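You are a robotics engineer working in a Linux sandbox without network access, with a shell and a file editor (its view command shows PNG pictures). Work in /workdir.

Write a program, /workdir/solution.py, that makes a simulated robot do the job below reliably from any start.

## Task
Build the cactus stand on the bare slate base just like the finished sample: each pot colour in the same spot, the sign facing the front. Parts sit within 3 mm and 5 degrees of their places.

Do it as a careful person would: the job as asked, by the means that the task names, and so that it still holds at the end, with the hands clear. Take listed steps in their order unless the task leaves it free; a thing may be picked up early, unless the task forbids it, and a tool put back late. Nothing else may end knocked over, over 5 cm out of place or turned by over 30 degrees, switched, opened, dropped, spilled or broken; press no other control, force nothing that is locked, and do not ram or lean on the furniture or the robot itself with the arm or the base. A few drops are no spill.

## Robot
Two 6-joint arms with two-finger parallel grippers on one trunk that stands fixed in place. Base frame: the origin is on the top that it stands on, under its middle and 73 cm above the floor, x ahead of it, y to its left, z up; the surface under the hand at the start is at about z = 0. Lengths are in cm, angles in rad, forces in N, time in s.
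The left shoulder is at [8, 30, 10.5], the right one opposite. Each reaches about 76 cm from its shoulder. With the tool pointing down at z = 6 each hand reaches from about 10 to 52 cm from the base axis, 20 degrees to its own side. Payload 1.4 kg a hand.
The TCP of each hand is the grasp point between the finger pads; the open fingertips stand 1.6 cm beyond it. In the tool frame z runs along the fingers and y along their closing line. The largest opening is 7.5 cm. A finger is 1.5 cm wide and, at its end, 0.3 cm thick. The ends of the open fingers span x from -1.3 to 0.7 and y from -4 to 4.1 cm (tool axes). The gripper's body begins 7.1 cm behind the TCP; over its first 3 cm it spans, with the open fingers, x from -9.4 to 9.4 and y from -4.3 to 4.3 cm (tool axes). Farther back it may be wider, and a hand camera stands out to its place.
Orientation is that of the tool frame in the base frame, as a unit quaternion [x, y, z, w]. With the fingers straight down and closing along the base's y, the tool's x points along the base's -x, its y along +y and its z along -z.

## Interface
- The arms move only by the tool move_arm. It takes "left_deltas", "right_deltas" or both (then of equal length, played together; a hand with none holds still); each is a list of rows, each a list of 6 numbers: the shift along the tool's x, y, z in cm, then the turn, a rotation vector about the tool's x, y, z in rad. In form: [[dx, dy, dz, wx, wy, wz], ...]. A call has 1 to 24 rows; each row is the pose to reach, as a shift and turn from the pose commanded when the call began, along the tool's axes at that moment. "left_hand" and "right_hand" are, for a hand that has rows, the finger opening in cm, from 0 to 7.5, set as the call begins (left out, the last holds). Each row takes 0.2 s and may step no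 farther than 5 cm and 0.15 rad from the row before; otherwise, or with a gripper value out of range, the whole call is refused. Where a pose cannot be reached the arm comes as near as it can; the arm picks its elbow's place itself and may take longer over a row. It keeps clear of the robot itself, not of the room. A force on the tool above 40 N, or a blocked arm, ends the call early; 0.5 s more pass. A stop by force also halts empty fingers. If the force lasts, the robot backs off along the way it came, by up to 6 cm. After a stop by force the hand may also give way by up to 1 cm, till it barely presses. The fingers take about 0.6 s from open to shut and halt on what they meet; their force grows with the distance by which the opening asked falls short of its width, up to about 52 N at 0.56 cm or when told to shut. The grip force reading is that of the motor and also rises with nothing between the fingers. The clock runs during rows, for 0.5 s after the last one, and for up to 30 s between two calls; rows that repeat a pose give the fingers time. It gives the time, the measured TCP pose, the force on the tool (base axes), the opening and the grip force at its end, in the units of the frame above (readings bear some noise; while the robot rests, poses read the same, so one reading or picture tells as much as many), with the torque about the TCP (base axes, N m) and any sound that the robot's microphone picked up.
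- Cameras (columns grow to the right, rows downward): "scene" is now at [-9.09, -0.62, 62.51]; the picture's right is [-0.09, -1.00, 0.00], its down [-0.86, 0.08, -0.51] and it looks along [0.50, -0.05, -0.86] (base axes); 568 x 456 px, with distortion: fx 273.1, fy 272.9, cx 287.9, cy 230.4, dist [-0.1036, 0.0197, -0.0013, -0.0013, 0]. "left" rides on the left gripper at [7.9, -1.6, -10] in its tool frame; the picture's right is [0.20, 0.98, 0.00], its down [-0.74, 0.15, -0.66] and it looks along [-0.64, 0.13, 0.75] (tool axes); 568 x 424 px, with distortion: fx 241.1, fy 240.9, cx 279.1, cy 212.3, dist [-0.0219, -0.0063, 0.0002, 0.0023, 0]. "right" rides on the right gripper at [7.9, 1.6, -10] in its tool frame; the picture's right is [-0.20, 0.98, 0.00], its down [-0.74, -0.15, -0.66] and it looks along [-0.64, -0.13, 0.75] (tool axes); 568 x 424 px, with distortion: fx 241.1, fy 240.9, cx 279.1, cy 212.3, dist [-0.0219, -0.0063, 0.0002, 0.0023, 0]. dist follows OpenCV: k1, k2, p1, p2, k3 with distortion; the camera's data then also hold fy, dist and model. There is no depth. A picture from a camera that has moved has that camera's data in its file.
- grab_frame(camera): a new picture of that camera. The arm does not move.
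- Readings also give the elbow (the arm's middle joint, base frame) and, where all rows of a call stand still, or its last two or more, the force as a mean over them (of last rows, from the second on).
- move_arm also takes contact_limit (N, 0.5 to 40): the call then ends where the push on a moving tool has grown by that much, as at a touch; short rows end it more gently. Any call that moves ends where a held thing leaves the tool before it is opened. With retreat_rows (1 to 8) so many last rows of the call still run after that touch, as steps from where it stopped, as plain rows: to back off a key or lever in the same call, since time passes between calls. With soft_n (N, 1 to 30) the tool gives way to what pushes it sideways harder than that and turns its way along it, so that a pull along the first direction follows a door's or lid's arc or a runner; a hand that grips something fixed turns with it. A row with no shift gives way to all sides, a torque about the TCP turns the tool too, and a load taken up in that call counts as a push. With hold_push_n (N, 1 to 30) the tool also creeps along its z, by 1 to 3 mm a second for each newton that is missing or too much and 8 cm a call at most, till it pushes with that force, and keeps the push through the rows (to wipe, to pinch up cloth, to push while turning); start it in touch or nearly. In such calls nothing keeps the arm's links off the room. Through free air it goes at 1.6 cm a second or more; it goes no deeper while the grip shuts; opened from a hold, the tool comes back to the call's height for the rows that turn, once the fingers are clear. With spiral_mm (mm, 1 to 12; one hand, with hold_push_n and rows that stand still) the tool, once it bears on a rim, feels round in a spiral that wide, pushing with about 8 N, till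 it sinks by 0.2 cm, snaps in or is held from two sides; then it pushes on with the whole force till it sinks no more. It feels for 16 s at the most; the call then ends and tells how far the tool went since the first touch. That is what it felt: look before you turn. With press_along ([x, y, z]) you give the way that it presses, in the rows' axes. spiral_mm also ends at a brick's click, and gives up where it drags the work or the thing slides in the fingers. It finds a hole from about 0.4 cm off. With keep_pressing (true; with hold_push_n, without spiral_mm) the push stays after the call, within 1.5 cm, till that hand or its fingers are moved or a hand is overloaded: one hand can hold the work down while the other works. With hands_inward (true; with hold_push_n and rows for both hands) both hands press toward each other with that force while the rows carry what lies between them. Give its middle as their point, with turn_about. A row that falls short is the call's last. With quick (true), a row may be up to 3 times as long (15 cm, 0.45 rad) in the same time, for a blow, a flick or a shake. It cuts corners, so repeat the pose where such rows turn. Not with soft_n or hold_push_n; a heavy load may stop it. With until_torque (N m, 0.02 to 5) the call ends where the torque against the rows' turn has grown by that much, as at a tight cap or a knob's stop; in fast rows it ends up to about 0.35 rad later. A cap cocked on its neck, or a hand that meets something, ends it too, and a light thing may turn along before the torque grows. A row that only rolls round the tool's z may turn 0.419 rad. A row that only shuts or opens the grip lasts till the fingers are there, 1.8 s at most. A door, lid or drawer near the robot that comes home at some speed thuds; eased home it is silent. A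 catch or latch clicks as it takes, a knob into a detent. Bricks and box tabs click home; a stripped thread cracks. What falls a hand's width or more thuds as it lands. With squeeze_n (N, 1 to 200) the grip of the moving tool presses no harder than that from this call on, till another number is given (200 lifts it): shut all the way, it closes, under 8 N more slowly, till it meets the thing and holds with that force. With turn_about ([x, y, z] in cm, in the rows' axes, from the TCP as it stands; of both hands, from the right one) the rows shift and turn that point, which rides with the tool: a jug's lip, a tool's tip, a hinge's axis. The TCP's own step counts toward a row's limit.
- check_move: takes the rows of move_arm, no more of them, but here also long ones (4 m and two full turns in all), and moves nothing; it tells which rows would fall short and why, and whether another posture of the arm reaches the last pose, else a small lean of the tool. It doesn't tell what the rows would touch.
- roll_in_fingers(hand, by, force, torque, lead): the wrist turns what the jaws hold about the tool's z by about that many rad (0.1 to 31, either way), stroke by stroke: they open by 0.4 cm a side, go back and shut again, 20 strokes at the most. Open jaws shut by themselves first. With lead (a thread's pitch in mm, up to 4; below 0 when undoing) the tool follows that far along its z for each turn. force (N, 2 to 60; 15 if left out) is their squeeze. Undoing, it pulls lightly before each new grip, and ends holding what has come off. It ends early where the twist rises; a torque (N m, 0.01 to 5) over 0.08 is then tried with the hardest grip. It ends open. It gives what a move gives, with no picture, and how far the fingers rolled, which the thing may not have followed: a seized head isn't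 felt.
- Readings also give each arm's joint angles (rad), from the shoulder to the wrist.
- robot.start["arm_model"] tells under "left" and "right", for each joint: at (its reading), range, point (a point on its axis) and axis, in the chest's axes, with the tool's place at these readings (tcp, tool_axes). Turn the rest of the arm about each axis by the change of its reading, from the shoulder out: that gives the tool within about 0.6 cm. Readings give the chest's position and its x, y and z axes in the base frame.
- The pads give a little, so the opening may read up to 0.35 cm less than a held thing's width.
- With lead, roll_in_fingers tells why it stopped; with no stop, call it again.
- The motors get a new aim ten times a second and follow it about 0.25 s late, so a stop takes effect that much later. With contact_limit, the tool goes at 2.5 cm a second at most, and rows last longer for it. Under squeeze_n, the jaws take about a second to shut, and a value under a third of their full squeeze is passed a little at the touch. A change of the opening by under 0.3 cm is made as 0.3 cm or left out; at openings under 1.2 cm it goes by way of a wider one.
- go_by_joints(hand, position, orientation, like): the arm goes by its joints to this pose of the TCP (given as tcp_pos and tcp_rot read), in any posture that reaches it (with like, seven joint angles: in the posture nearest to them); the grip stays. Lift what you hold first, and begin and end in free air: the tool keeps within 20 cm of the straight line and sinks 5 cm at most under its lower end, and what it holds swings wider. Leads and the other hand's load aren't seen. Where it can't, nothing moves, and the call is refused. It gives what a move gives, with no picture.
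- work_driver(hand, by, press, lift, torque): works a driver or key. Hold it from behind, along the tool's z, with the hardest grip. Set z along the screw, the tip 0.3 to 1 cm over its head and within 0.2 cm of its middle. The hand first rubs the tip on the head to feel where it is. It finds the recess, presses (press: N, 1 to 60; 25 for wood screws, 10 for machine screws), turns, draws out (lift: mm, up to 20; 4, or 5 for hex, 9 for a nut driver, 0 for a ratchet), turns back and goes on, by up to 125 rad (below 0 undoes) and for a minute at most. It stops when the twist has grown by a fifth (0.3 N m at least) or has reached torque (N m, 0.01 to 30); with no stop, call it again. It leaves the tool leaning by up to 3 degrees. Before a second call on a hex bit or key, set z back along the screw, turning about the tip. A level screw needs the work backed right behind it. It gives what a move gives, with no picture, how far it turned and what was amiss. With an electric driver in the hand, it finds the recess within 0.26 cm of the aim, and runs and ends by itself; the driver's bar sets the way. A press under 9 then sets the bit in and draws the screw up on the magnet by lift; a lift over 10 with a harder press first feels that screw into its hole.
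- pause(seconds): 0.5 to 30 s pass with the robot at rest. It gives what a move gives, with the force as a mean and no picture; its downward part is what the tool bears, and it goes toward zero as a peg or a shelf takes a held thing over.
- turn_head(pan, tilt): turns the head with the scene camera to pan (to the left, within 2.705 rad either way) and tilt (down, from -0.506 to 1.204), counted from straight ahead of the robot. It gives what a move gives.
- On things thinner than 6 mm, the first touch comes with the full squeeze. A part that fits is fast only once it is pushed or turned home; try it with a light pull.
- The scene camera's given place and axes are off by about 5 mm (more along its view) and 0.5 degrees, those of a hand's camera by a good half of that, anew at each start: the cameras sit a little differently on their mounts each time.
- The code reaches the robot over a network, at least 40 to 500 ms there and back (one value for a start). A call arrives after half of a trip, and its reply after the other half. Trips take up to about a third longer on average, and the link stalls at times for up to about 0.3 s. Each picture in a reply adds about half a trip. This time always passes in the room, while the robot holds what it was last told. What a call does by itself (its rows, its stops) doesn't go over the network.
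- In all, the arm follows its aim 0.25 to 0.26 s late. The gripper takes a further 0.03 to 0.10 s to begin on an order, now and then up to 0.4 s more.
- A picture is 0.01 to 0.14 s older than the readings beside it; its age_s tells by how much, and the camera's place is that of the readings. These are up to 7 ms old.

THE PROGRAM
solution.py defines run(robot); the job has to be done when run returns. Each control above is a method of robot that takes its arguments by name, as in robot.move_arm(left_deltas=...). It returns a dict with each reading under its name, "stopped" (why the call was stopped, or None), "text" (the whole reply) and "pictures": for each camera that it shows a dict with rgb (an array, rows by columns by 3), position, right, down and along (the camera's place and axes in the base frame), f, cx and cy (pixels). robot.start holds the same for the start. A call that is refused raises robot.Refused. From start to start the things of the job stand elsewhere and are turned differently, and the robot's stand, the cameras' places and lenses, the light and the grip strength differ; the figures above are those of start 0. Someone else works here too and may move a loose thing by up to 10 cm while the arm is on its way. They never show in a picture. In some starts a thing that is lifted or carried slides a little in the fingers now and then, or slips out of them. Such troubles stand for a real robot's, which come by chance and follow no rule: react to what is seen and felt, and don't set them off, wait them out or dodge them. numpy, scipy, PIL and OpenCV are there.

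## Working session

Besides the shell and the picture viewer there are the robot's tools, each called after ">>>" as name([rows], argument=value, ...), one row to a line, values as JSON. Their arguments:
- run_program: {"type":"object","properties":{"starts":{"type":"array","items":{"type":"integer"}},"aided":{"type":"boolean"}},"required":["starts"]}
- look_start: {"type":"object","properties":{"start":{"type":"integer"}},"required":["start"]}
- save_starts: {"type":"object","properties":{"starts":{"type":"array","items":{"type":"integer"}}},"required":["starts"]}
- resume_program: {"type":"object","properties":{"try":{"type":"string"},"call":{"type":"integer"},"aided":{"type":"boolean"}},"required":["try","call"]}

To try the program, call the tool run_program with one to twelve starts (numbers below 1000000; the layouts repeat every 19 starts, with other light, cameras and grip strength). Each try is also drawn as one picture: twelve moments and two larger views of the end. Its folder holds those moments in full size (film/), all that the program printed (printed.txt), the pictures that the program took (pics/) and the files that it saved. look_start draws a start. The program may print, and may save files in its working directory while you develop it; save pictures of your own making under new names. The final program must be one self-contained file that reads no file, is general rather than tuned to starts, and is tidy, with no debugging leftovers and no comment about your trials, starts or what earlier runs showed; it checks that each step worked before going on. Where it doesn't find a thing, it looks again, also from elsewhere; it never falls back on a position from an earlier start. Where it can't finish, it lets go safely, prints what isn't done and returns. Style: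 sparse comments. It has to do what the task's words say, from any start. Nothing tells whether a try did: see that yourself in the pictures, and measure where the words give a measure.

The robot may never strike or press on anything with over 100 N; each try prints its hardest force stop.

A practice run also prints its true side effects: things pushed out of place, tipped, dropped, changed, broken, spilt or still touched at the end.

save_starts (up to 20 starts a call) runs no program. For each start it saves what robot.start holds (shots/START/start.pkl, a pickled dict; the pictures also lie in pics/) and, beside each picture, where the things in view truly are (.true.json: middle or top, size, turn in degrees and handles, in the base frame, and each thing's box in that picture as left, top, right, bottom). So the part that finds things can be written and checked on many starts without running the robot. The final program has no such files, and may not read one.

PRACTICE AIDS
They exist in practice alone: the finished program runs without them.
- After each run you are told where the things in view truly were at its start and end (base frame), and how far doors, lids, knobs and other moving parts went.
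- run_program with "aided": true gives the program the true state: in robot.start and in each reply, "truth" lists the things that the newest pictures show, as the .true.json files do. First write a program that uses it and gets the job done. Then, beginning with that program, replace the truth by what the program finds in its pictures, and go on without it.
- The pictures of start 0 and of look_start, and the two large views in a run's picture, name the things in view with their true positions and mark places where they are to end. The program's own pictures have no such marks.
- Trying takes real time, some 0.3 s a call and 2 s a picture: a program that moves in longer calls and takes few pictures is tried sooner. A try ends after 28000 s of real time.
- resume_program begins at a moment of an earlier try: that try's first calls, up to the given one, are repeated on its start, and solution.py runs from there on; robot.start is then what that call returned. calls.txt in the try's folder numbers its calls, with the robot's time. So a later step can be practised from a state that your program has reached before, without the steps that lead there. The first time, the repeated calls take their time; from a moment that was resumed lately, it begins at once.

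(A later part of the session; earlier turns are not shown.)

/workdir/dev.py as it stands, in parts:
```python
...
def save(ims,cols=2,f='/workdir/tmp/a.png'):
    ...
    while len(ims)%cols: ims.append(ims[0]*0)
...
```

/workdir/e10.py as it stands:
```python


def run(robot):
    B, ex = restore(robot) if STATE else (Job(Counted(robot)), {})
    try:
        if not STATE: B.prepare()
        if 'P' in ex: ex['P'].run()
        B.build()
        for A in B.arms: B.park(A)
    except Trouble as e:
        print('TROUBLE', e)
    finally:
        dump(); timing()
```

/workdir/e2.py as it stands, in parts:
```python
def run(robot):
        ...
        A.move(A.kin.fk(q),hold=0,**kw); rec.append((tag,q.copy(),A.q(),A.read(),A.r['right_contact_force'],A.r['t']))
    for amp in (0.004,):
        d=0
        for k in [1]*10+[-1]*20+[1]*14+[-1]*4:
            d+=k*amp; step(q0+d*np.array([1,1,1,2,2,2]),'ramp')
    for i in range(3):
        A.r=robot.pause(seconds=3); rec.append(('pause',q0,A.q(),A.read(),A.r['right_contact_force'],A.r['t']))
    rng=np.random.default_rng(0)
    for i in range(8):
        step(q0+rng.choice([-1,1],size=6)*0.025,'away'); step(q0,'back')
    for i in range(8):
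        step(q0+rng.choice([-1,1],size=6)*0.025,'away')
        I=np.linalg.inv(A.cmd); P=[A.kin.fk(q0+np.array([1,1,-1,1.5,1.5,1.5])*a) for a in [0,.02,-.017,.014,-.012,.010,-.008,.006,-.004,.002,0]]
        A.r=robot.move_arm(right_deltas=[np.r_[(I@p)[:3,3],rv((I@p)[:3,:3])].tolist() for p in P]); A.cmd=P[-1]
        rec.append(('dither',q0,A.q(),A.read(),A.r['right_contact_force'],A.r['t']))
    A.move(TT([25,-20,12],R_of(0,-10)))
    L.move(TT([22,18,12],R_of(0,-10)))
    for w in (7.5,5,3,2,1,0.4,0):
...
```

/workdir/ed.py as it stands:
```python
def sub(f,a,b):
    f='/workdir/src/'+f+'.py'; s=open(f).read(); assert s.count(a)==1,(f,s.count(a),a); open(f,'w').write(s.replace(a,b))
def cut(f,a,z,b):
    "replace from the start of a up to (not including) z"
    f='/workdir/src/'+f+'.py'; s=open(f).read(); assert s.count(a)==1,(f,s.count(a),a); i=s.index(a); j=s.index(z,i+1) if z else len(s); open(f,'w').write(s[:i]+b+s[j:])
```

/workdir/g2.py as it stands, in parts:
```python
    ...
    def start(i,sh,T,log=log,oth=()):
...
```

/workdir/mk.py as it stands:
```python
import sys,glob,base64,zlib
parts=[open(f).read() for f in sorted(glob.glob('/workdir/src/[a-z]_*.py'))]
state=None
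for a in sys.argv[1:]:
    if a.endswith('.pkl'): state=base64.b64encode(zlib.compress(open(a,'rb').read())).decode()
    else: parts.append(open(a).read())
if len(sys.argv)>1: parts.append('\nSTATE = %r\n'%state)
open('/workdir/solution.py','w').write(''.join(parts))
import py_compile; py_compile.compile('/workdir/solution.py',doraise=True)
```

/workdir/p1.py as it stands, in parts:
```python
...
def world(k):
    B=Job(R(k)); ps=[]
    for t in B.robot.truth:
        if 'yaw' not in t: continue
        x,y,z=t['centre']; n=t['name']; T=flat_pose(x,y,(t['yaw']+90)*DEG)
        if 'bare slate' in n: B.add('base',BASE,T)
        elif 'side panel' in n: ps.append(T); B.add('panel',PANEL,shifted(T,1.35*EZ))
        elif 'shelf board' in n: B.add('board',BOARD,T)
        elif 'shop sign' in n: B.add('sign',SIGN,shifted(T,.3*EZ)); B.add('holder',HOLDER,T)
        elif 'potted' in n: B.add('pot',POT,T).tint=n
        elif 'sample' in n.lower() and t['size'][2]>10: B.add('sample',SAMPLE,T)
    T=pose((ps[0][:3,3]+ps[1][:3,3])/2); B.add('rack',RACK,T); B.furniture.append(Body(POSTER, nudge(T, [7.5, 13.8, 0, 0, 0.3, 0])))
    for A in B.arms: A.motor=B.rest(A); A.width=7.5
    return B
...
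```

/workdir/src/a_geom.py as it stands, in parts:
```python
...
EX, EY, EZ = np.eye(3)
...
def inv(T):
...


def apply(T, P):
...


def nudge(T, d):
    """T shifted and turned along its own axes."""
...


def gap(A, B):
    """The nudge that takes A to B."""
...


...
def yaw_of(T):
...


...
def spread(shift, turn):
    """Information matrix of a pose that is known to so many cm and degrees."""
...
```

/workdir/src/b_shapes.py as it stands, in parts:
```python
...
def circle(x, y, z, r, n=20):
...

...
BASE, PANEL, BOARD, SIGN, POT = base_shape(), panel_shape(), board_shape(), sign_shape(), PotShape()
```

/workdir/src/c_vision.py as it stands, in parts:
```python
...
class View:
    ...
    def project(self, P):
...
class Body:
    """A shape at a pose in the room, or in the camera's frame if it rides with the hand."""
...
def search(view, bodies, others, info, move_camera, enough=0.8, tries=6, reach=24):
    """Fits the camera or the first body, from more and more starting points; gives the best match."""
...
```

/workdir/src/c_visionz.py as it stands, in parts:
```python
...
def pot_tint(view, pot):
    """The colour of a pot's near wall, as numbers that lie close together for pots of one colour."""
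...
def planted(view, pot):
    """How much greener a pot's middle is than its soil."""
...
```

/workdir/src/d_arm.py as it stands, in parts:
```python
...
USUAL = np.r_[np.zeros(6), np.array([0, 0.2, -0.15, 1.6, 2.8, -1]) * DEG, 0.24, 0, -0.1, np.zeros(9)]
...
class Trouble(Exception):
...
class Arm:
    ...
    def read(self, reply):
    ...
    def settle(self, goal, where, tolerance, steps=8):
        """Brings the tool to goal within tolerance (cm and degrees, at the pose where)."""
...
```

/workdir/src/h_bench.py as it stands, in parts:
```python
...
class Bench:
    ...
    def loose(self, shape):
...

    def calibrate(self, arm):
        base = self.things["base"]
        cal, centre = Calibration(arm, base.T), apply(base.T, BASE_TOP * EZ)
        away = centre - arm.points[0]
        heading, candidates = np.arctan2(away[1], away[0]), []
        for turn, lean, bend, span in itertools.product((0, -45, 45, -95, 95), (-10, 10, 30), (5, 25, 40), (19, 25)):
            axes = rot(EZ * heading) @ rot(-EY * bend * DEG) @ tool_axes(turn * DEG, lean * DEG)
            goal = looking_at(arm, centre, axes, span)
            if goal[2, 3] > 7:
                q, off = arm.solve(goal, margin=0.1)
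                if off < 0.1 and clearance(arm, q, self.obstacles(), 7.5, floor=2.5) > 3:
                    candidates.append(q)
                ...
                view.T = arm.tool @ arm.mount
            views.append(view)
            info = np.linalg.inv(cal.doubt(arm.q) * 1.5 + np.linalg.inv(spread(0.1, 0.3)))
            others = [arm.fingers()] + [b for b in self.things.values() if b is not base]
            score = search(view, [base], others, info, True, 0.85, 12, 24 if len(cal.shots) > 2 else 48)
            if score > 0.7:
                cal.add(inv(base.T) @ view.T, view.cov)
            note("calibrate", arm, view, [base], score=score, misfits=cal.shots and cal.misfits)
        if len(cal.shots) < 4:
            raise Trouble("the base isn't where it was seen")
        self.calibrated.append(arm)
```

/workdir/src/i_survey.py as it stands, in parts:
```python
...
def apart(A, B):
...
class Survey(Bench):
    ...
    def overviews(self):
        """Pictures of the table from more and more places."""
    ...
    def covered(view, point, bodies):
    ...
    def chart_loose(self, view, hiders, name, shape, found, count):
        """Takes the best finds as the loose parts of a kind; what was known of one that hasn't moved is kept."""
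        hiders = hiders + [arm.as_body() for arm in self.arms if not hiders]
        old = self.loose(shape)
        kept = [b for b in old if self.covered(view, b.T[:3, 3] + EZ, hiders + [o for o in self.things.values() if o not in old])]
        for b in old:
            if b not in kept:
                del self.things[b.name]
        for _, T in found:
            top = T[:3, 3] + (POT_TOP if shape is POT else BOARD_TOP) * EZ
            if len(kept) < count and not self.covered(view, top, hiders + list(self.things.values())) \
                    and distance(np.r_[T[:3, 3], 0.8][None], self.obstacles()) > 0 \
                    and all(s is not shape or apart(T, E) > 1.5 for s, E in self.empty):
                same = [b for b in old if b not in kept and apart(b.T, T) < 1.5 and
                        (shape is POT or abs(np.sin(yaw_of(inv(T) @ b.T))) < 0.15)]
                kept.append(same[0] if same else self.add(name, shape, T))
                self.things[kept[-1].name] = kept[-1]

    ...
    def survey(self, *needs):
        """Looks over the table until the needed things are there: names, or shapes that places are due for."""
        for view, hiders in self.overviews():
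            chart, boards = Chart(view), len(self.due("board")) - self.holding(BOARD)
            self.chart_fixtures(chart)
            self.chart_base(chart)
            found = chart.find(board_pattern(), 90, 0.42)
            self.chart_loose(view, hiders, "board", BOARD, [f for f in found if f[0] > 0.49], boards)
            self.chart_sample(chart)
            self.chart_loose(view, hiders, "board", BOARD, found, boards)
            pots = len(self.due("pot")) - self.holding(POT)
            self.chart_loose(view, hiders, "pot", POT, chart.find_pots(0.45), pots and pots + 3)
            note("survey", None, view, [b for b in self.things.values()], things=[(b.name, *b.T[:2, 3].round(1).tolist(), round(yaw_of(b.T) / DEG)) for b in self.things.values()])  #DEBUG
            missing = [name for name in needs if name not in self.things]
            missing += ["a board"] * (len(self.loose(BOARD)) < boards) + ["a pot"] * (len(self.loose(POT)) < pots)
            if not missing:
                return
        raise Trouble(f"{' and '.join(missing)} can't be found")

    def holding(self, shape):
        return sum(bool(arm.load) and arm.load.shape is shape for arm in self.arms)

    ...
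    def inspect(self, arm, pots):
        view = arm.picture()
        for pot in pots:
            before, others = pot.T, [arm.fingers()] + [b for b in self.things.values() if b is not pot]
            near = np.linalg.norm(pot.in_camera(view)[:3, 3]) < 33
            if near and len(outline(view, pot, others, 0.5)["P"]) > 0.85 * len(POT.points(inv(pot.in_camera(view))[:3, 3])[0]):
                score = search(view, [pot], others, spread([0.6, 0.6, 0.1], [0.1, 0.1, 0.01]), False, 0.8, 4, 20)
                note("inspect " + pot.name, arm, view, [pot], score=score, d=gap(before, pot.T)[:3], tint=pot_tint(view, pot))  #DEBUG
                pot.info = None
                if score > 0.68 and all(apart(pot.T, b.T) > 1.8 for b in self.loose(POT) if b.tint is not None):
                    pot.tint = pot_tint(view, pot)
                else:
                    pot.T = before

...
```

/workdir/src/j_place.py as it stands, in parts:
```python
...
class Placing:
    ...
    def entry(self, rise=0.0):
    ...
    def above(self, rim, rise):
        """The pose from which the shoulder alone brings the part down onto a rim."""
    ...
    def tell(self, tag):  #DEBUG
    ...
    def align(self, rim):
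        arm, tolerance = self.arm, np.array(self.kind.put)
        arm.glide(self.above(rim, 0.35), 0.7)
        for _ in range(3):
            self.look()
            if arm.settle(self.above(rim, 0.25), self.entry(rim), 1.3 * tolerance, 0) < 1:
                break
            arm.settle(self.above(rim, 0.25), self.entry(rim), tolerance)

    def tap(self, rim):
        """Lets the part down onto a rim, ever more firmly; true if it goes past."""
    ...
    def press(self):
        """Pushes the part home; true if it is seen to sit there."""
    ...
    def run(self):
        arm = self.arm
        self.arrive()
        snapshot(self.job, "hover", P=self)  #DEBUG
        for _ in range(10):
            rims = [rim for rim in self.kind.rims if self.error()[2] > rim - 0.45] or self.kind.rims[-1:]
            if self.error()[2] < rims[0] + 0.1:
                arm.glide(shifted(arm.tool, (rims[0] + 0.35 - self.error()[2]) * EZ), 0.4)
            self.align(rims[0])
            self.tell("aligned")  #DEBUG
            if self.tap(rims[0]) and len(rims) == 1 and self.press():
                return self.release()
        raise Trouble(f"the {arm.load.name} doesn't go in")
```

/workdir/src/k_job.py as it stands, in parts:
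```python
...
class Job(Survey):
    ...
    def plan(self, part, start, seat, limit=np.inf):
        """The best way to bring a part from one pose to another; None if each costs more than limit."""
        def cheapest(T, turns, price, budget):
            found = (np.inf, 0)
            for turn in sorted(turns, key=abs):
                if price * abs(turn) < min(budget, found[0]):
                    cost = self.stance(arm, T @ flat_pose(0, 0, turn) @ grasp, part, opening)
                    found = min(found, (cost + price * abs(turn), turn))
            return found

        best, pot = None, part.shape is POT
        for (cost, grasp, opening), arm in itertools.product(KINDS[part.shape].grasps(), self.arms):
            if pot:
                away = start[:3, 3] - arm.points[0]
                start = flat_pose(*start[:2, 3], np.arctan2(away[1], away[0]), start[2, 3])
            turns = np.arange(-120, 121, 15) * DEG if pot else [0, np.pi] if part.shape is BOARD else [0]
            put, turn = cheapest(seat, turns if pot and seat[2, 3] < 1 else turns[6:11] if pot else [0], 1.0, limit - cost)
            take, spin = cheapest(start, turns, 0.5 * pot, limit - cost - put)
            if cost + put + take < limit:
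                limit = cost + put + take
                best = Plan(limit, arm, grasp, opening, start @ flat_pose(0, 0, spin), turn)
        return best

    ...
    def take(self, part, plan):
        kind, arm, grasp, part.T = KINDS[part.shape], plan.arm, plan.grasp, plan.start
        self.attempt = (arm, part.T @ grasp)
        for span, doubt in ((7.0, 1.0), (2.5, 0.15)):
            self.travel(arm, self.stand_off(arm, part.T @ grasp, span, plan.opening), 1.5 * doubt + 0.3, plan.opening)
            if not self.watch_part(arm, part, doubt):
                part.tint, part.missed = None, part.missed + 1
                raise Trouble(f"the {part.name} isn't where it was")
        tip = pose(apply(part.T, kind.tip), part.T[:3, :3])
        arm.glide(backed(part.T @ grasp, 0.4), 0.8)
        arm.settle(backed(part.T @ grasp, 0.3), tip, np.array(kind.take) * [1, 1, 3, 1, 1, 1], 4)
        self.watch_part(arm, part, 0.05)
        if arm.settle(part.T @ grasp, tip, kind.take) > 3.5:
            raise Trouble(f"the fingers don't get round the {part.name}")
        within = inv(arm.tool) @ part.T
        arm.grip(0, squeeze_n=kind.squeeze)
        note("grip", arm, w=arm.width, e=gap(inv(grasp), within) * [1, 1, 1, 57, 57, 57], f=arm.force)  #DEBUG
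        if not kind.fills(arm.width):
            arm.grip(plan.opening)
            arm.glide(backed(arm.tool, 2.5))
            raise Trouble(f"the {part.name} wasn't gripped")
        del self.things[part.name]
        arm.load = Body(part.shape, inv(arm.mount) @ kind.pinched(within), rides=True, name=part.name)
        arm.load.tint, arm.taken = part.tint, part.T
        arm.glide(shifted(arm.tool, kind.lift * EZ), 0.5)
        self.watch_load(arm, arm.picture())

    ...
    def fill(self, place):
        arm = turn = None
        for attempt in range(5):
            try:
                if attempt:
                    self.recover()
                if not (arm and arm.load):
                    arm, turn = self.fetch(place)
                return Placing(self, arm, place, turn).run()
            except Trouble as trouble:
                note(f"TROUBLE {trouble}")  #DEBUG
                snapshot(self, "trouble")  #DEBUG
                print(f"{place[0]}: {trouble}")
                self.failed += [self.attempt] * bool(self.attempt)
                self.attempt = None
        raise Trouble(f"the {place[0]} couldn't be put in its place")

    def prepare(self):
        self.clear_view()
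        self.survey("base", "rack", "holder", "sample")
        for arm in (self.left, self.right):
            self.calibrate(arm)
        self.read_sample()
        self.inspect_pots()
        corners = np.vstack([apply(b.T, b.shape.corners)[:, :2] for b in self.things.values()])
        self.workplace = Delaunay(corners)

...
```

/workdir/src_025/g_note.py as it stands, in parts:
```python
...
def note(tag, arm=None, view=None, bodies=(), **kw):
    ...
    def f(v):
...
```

View /workdir/tmp/a.png

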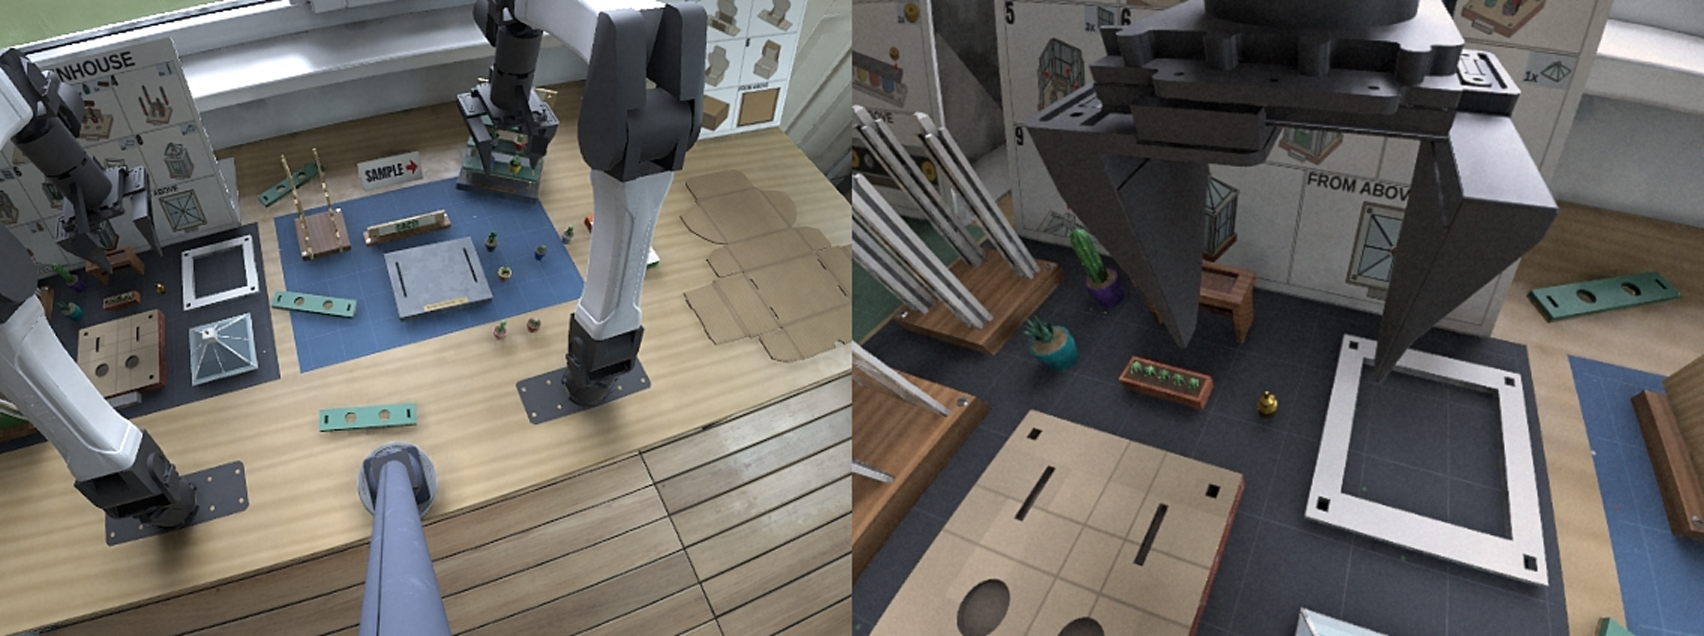

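```bash
cd /workdir; cat > p8.py <<'E'
exec(open('/workdir/p1.py').read().split("if __name__")[0])
ims=[]
for k in (13,0,3,7,9,16):
    B=world(k); v=View(B.robot.start['pictures']['scene']); im=cv2.resize(v.rgb.astype(np.uint8),None,fx=3,fy=3,interpolation=cv2.INTER_CUBIC)
    T=B.things['rack'].T
    for off,a,c in (((8.5,14.3),0.3,(255,0,0)),):
        P=apply(nudge(T,[*off,0,0,a,0]),[(0,0,z) for z in np.arange(0,34,2)]+[(0,y,0) for y in np.arange(0,12,2)])
        for uv in v.project(P): cv2.circle(im,tuple(np.round((uv+.5)*3-.5).astype(int)),2,c,-1)
    u=int(v.project(T[:3,3]+[8,14,0])[0]*3)
    ims.append(im[:560,max(u-330,0):max(u-330,0)+480])
save(ims,3)
E
python p8.py
```

```text
(no output)
```

View /workdir/tmp/a.png

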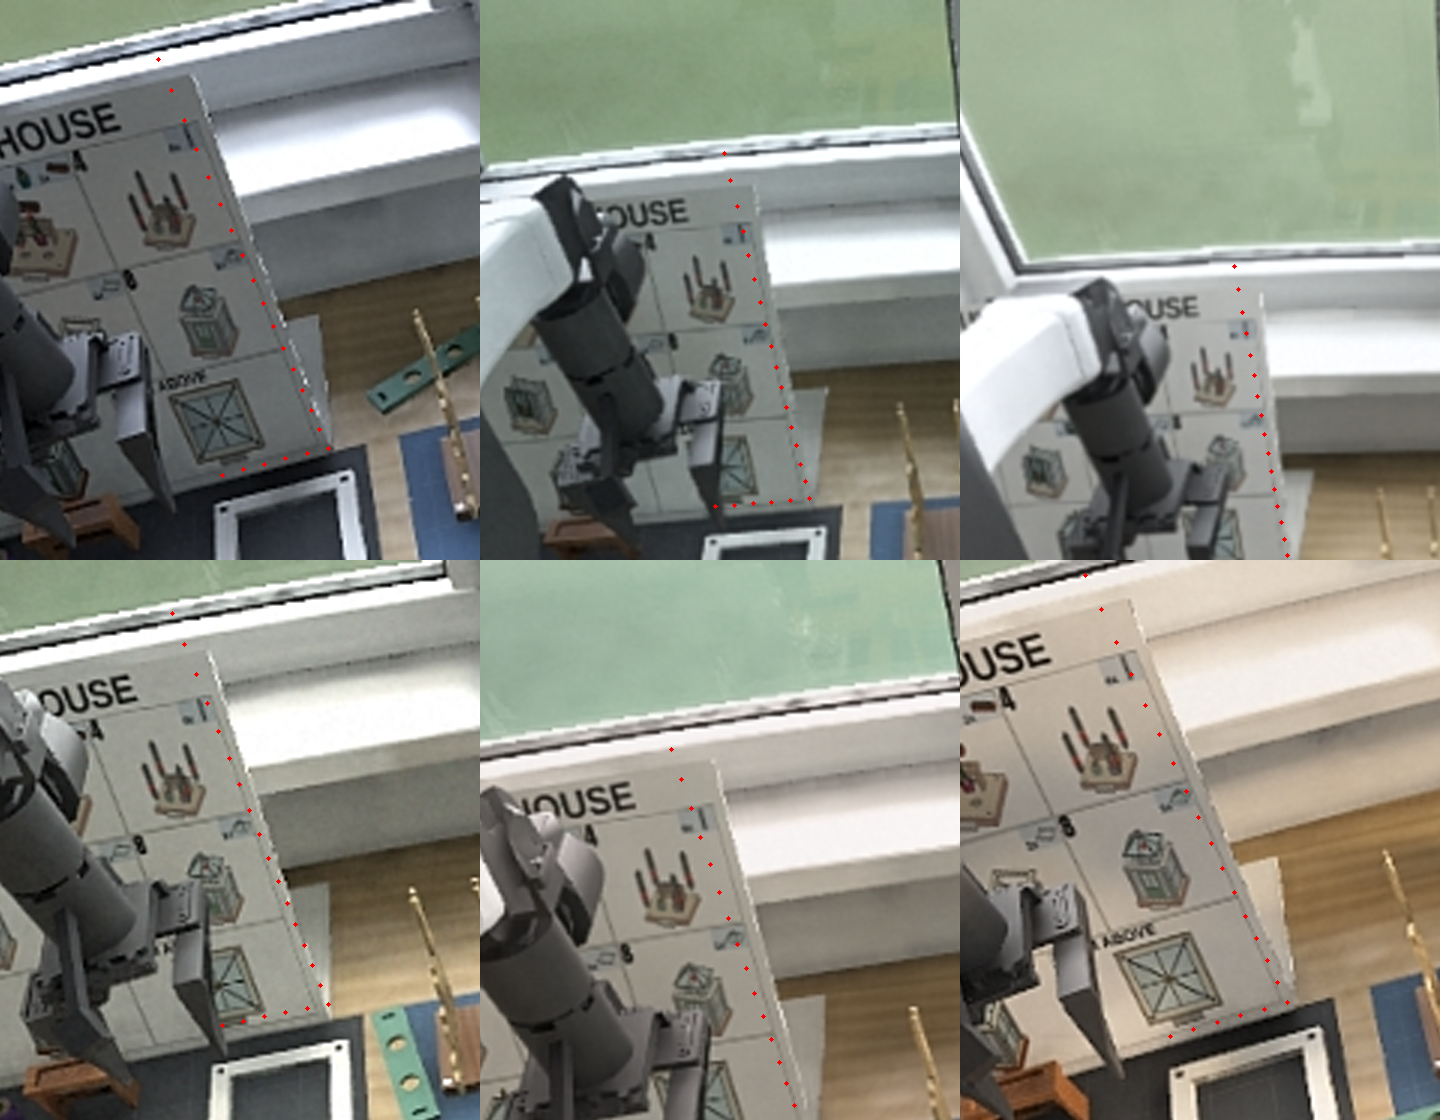

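```bash
cd /workdir; sed -i 's/for off,a,c in .*/for off,a,c in (((8.5,14.3),0.45,(255,0,0)),((8.5,14.3),0.62,(0,0,255))):/' p8.py; sed -i 's/(13,0,3,7,9,16)/(13,7,16)/' p8.py; python p8.py
```

```text
(no output)
```

View /workdir/tmp/a.png

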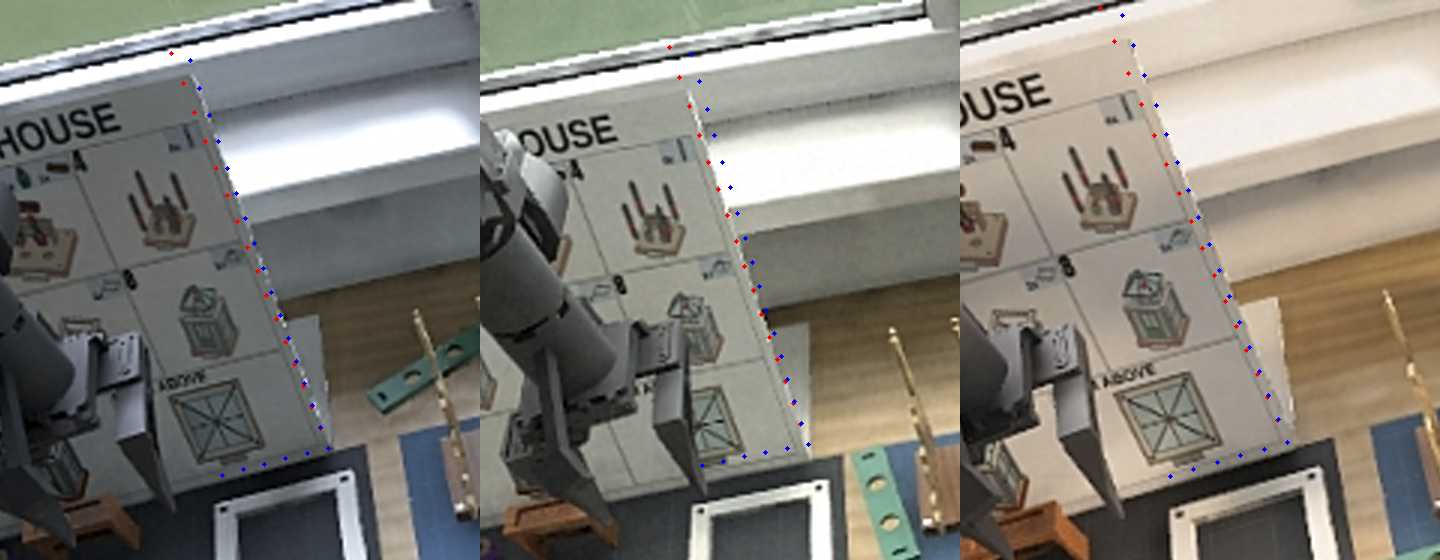

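```bash
cd /workdir; cat > /tmp/e.py <<'E'
import sys; sys.path.insert(0,'/workdir')
from ed import *
sub('i_survey','[7.5, 13.8, 0, 0, 0.3, 0]','[7.7, 13.8, 0, 0, 0.48, 0]')
sub('k_job','''            take, spin = cheapest(start, turns, 0.5 * pot, limit - cost - put)
''','''            if cost + put >= limit:
                continue
            take, spin = cheapest(start, turns, 0.5 * pot, limit - cost - put)
''')
sub('i_survey','''        kept = [b for b in old if self.covered(view, b.T[:3, 3] + EZ, hiders + [o for o in self.things.values() if o not in old])]
''','''        screens = hiders + [b for b in self.things.values() if b not in old]
        kept = [b for b in old if b.tint is not None or not b.missed and self.covered(view, b.T[:3, 3] + EZ, screens)]
''')
sub('i_survey','''                    and all(s is not shape or apart(T, E) > 1.5 for s, E in self.empty):
                same = [b for b in old if b not in kept and apart(b.T, T) < 1.5 and
                        (shape is POT or abs(np.sin(yaw_of(inv(T) @ b.T))) < 0.15)]
''','''                    and sum(s is shape and apart(T, E) < 1.5 for s, E in self.empty) < 2:
                same = [b for b in old if b not in kept and not b.missed and apart(b.T, T) < 1.5 and
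                        (shape is POT or abs(np.sin(yaw_of(inv(T) @ b.T))) < 0.15)]
''')
sub('i_survey','''        for _, T in found:
            top =''','''        for _, T in sorted(found, key=lambda f: 0.3 * sum(s is shape and apart(f[1], E) < 1.5 for s, E in self.empty) - f[0]):
            top =''')
sub('i_survey','pots and pots + 3','pots and pots + 2')
sub('i_survey','''spread([0.6, 0.6, 0.1], [0.1, 0.1, 0.01]), False, 0.8, 4, 20)''','''spread([0.6, 0.6, 0.25], [0.1, 0.1, 0.01]), False, 0.85, 4, 20)''')
sub('i_survey','''d=gap(before, pot.T)[:3], tint=pot_tint(view, pot))''','''d=gap(before, pot.T)[:3], tint=pot_tint(view, pot), planted=planted(view, pot))''')
sub('i_survey','''                if score > 0.68 and all(apart(pot.T, b.T) > 1.8 for b in self.loose(POT) if b.tint is not None):
                    pot.tint = pot_tint(view, pot)
''','''                if score > 0.55 and score + min(planted(view, pot), 0.3) > 0.8 and \\
                        all(apart(pot.T, b.T) > 1.8 for b in self.loose(POT) if b.tint is not None):
                    pot.tint, pot.missed = pot_tint(view, pot), 0
''')
sub('k_job','''                part.tint, part.missed = None, part.missed + 1
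''','''                part.tint, part.missed = None, part.missed + 1
                self.empty.append((part.shape, part.T))
''')
sub('k_job','range(5):\n            try:','range(8):\n            try:')
# calibration with a check that the base stayed
sub('h_bench','''        if len(cal.shots) < 4:
            raise Trouble("the base isn't where it was seen")
        self.calibrated.append(arm)
''','''            if len(views) - len(cal.shots) > 3:
                break
        return len(cal.shots) > 4
''')
sub('h_bench','''    def calibrate(self, arm):
        base = self.things["base"]
''','''    def calibrate(self, arm):
        """Learns an arm's errors from pictures of the bare base; true if enough of them showed it."""
        base, arm.errors = self.base, USUAL.copy()
''')
sub('i_survey','''    def holding(self, shape):''','''    def base_stayed(self):
        view, seen = next(self.overviews())[0], Body(BASE, self.base.T.copy())
        score = search(view, [seen], (), spread([0.3, 0.3, 0.01], [0.01, 0.01, 2]), False, 0.6, 0)
        note("stayed", None, view, [seen], score=score, d=gap(self.base.T, seen.T) * [1, 1, 1, 57, 57, 57])  #DEBUG
        return score > 0.45 and np.linalg.norm(gap(self.base.T, seen.T) * [1, 1, 1, 8, 8, 8]) < 0.6

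    def holding(self, shape):''')
sub('k_job','''        for arm in (self.left, self.right):
            self.calibrate(arm)
''','''        for arm in self.arms * 3:
            if arm not in self.calibrated:
                if self.calibrate(arm) and self.base_stayed():
                    self.calibrated.append(arm)
                else:
                    del self.things["base"]
                    self.survey("base")
        if len(self.calibrated) < 2:
            raise Trouble("the hands' cameras don't find the base")
''')
sub('j_place','''            if arm.settle(self.above(rim, 0.25), self.entry(rim), 1.3 * tolerance, 0) < 1:
                break
            arm.settle(self.above(rim, 0.25), self.entry(rim), tolerance)
''','''            if arm.settle(self.above(rim, 0.25), self.entry(rim), 1.3 * tolerance, 0) < 1:
                return True
            left = arm.settle(self.above(rim, 0.25), self.entry(rim), tolerance)
        return left < 4
''')
sub('j_place','''            self.align(rims[0])
            self.tell("aligned")  #DEBUG
            if self.tap(rims[0]) and len(rims) == 1 and self.press():
''','''            aligned = self.align(rims[0])
            self.tell("aligned")  #DEBUG
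            if aligned and self.tap(rims[0]) and len(rims) == 1 and self.press():
''')
E
python /tmp/e.py; sed -i 's/\[7.5, 13.8, 0, 0, 0.3, 0\]/[7.7, 13.8, 0, 0, 0.48, 0]/' p1.py; (python p1.py 13 0 7 & python p1.py 2 9 16; wait); python mk.py x_dev.py e10.py
```

```text
2 20 
13 24 
9 18 
0 23 bo[ 8. -7.] r 3.8/26/4.6
16 16 
7 23 bo[45. 14.] l 3.2/14/4.6
```

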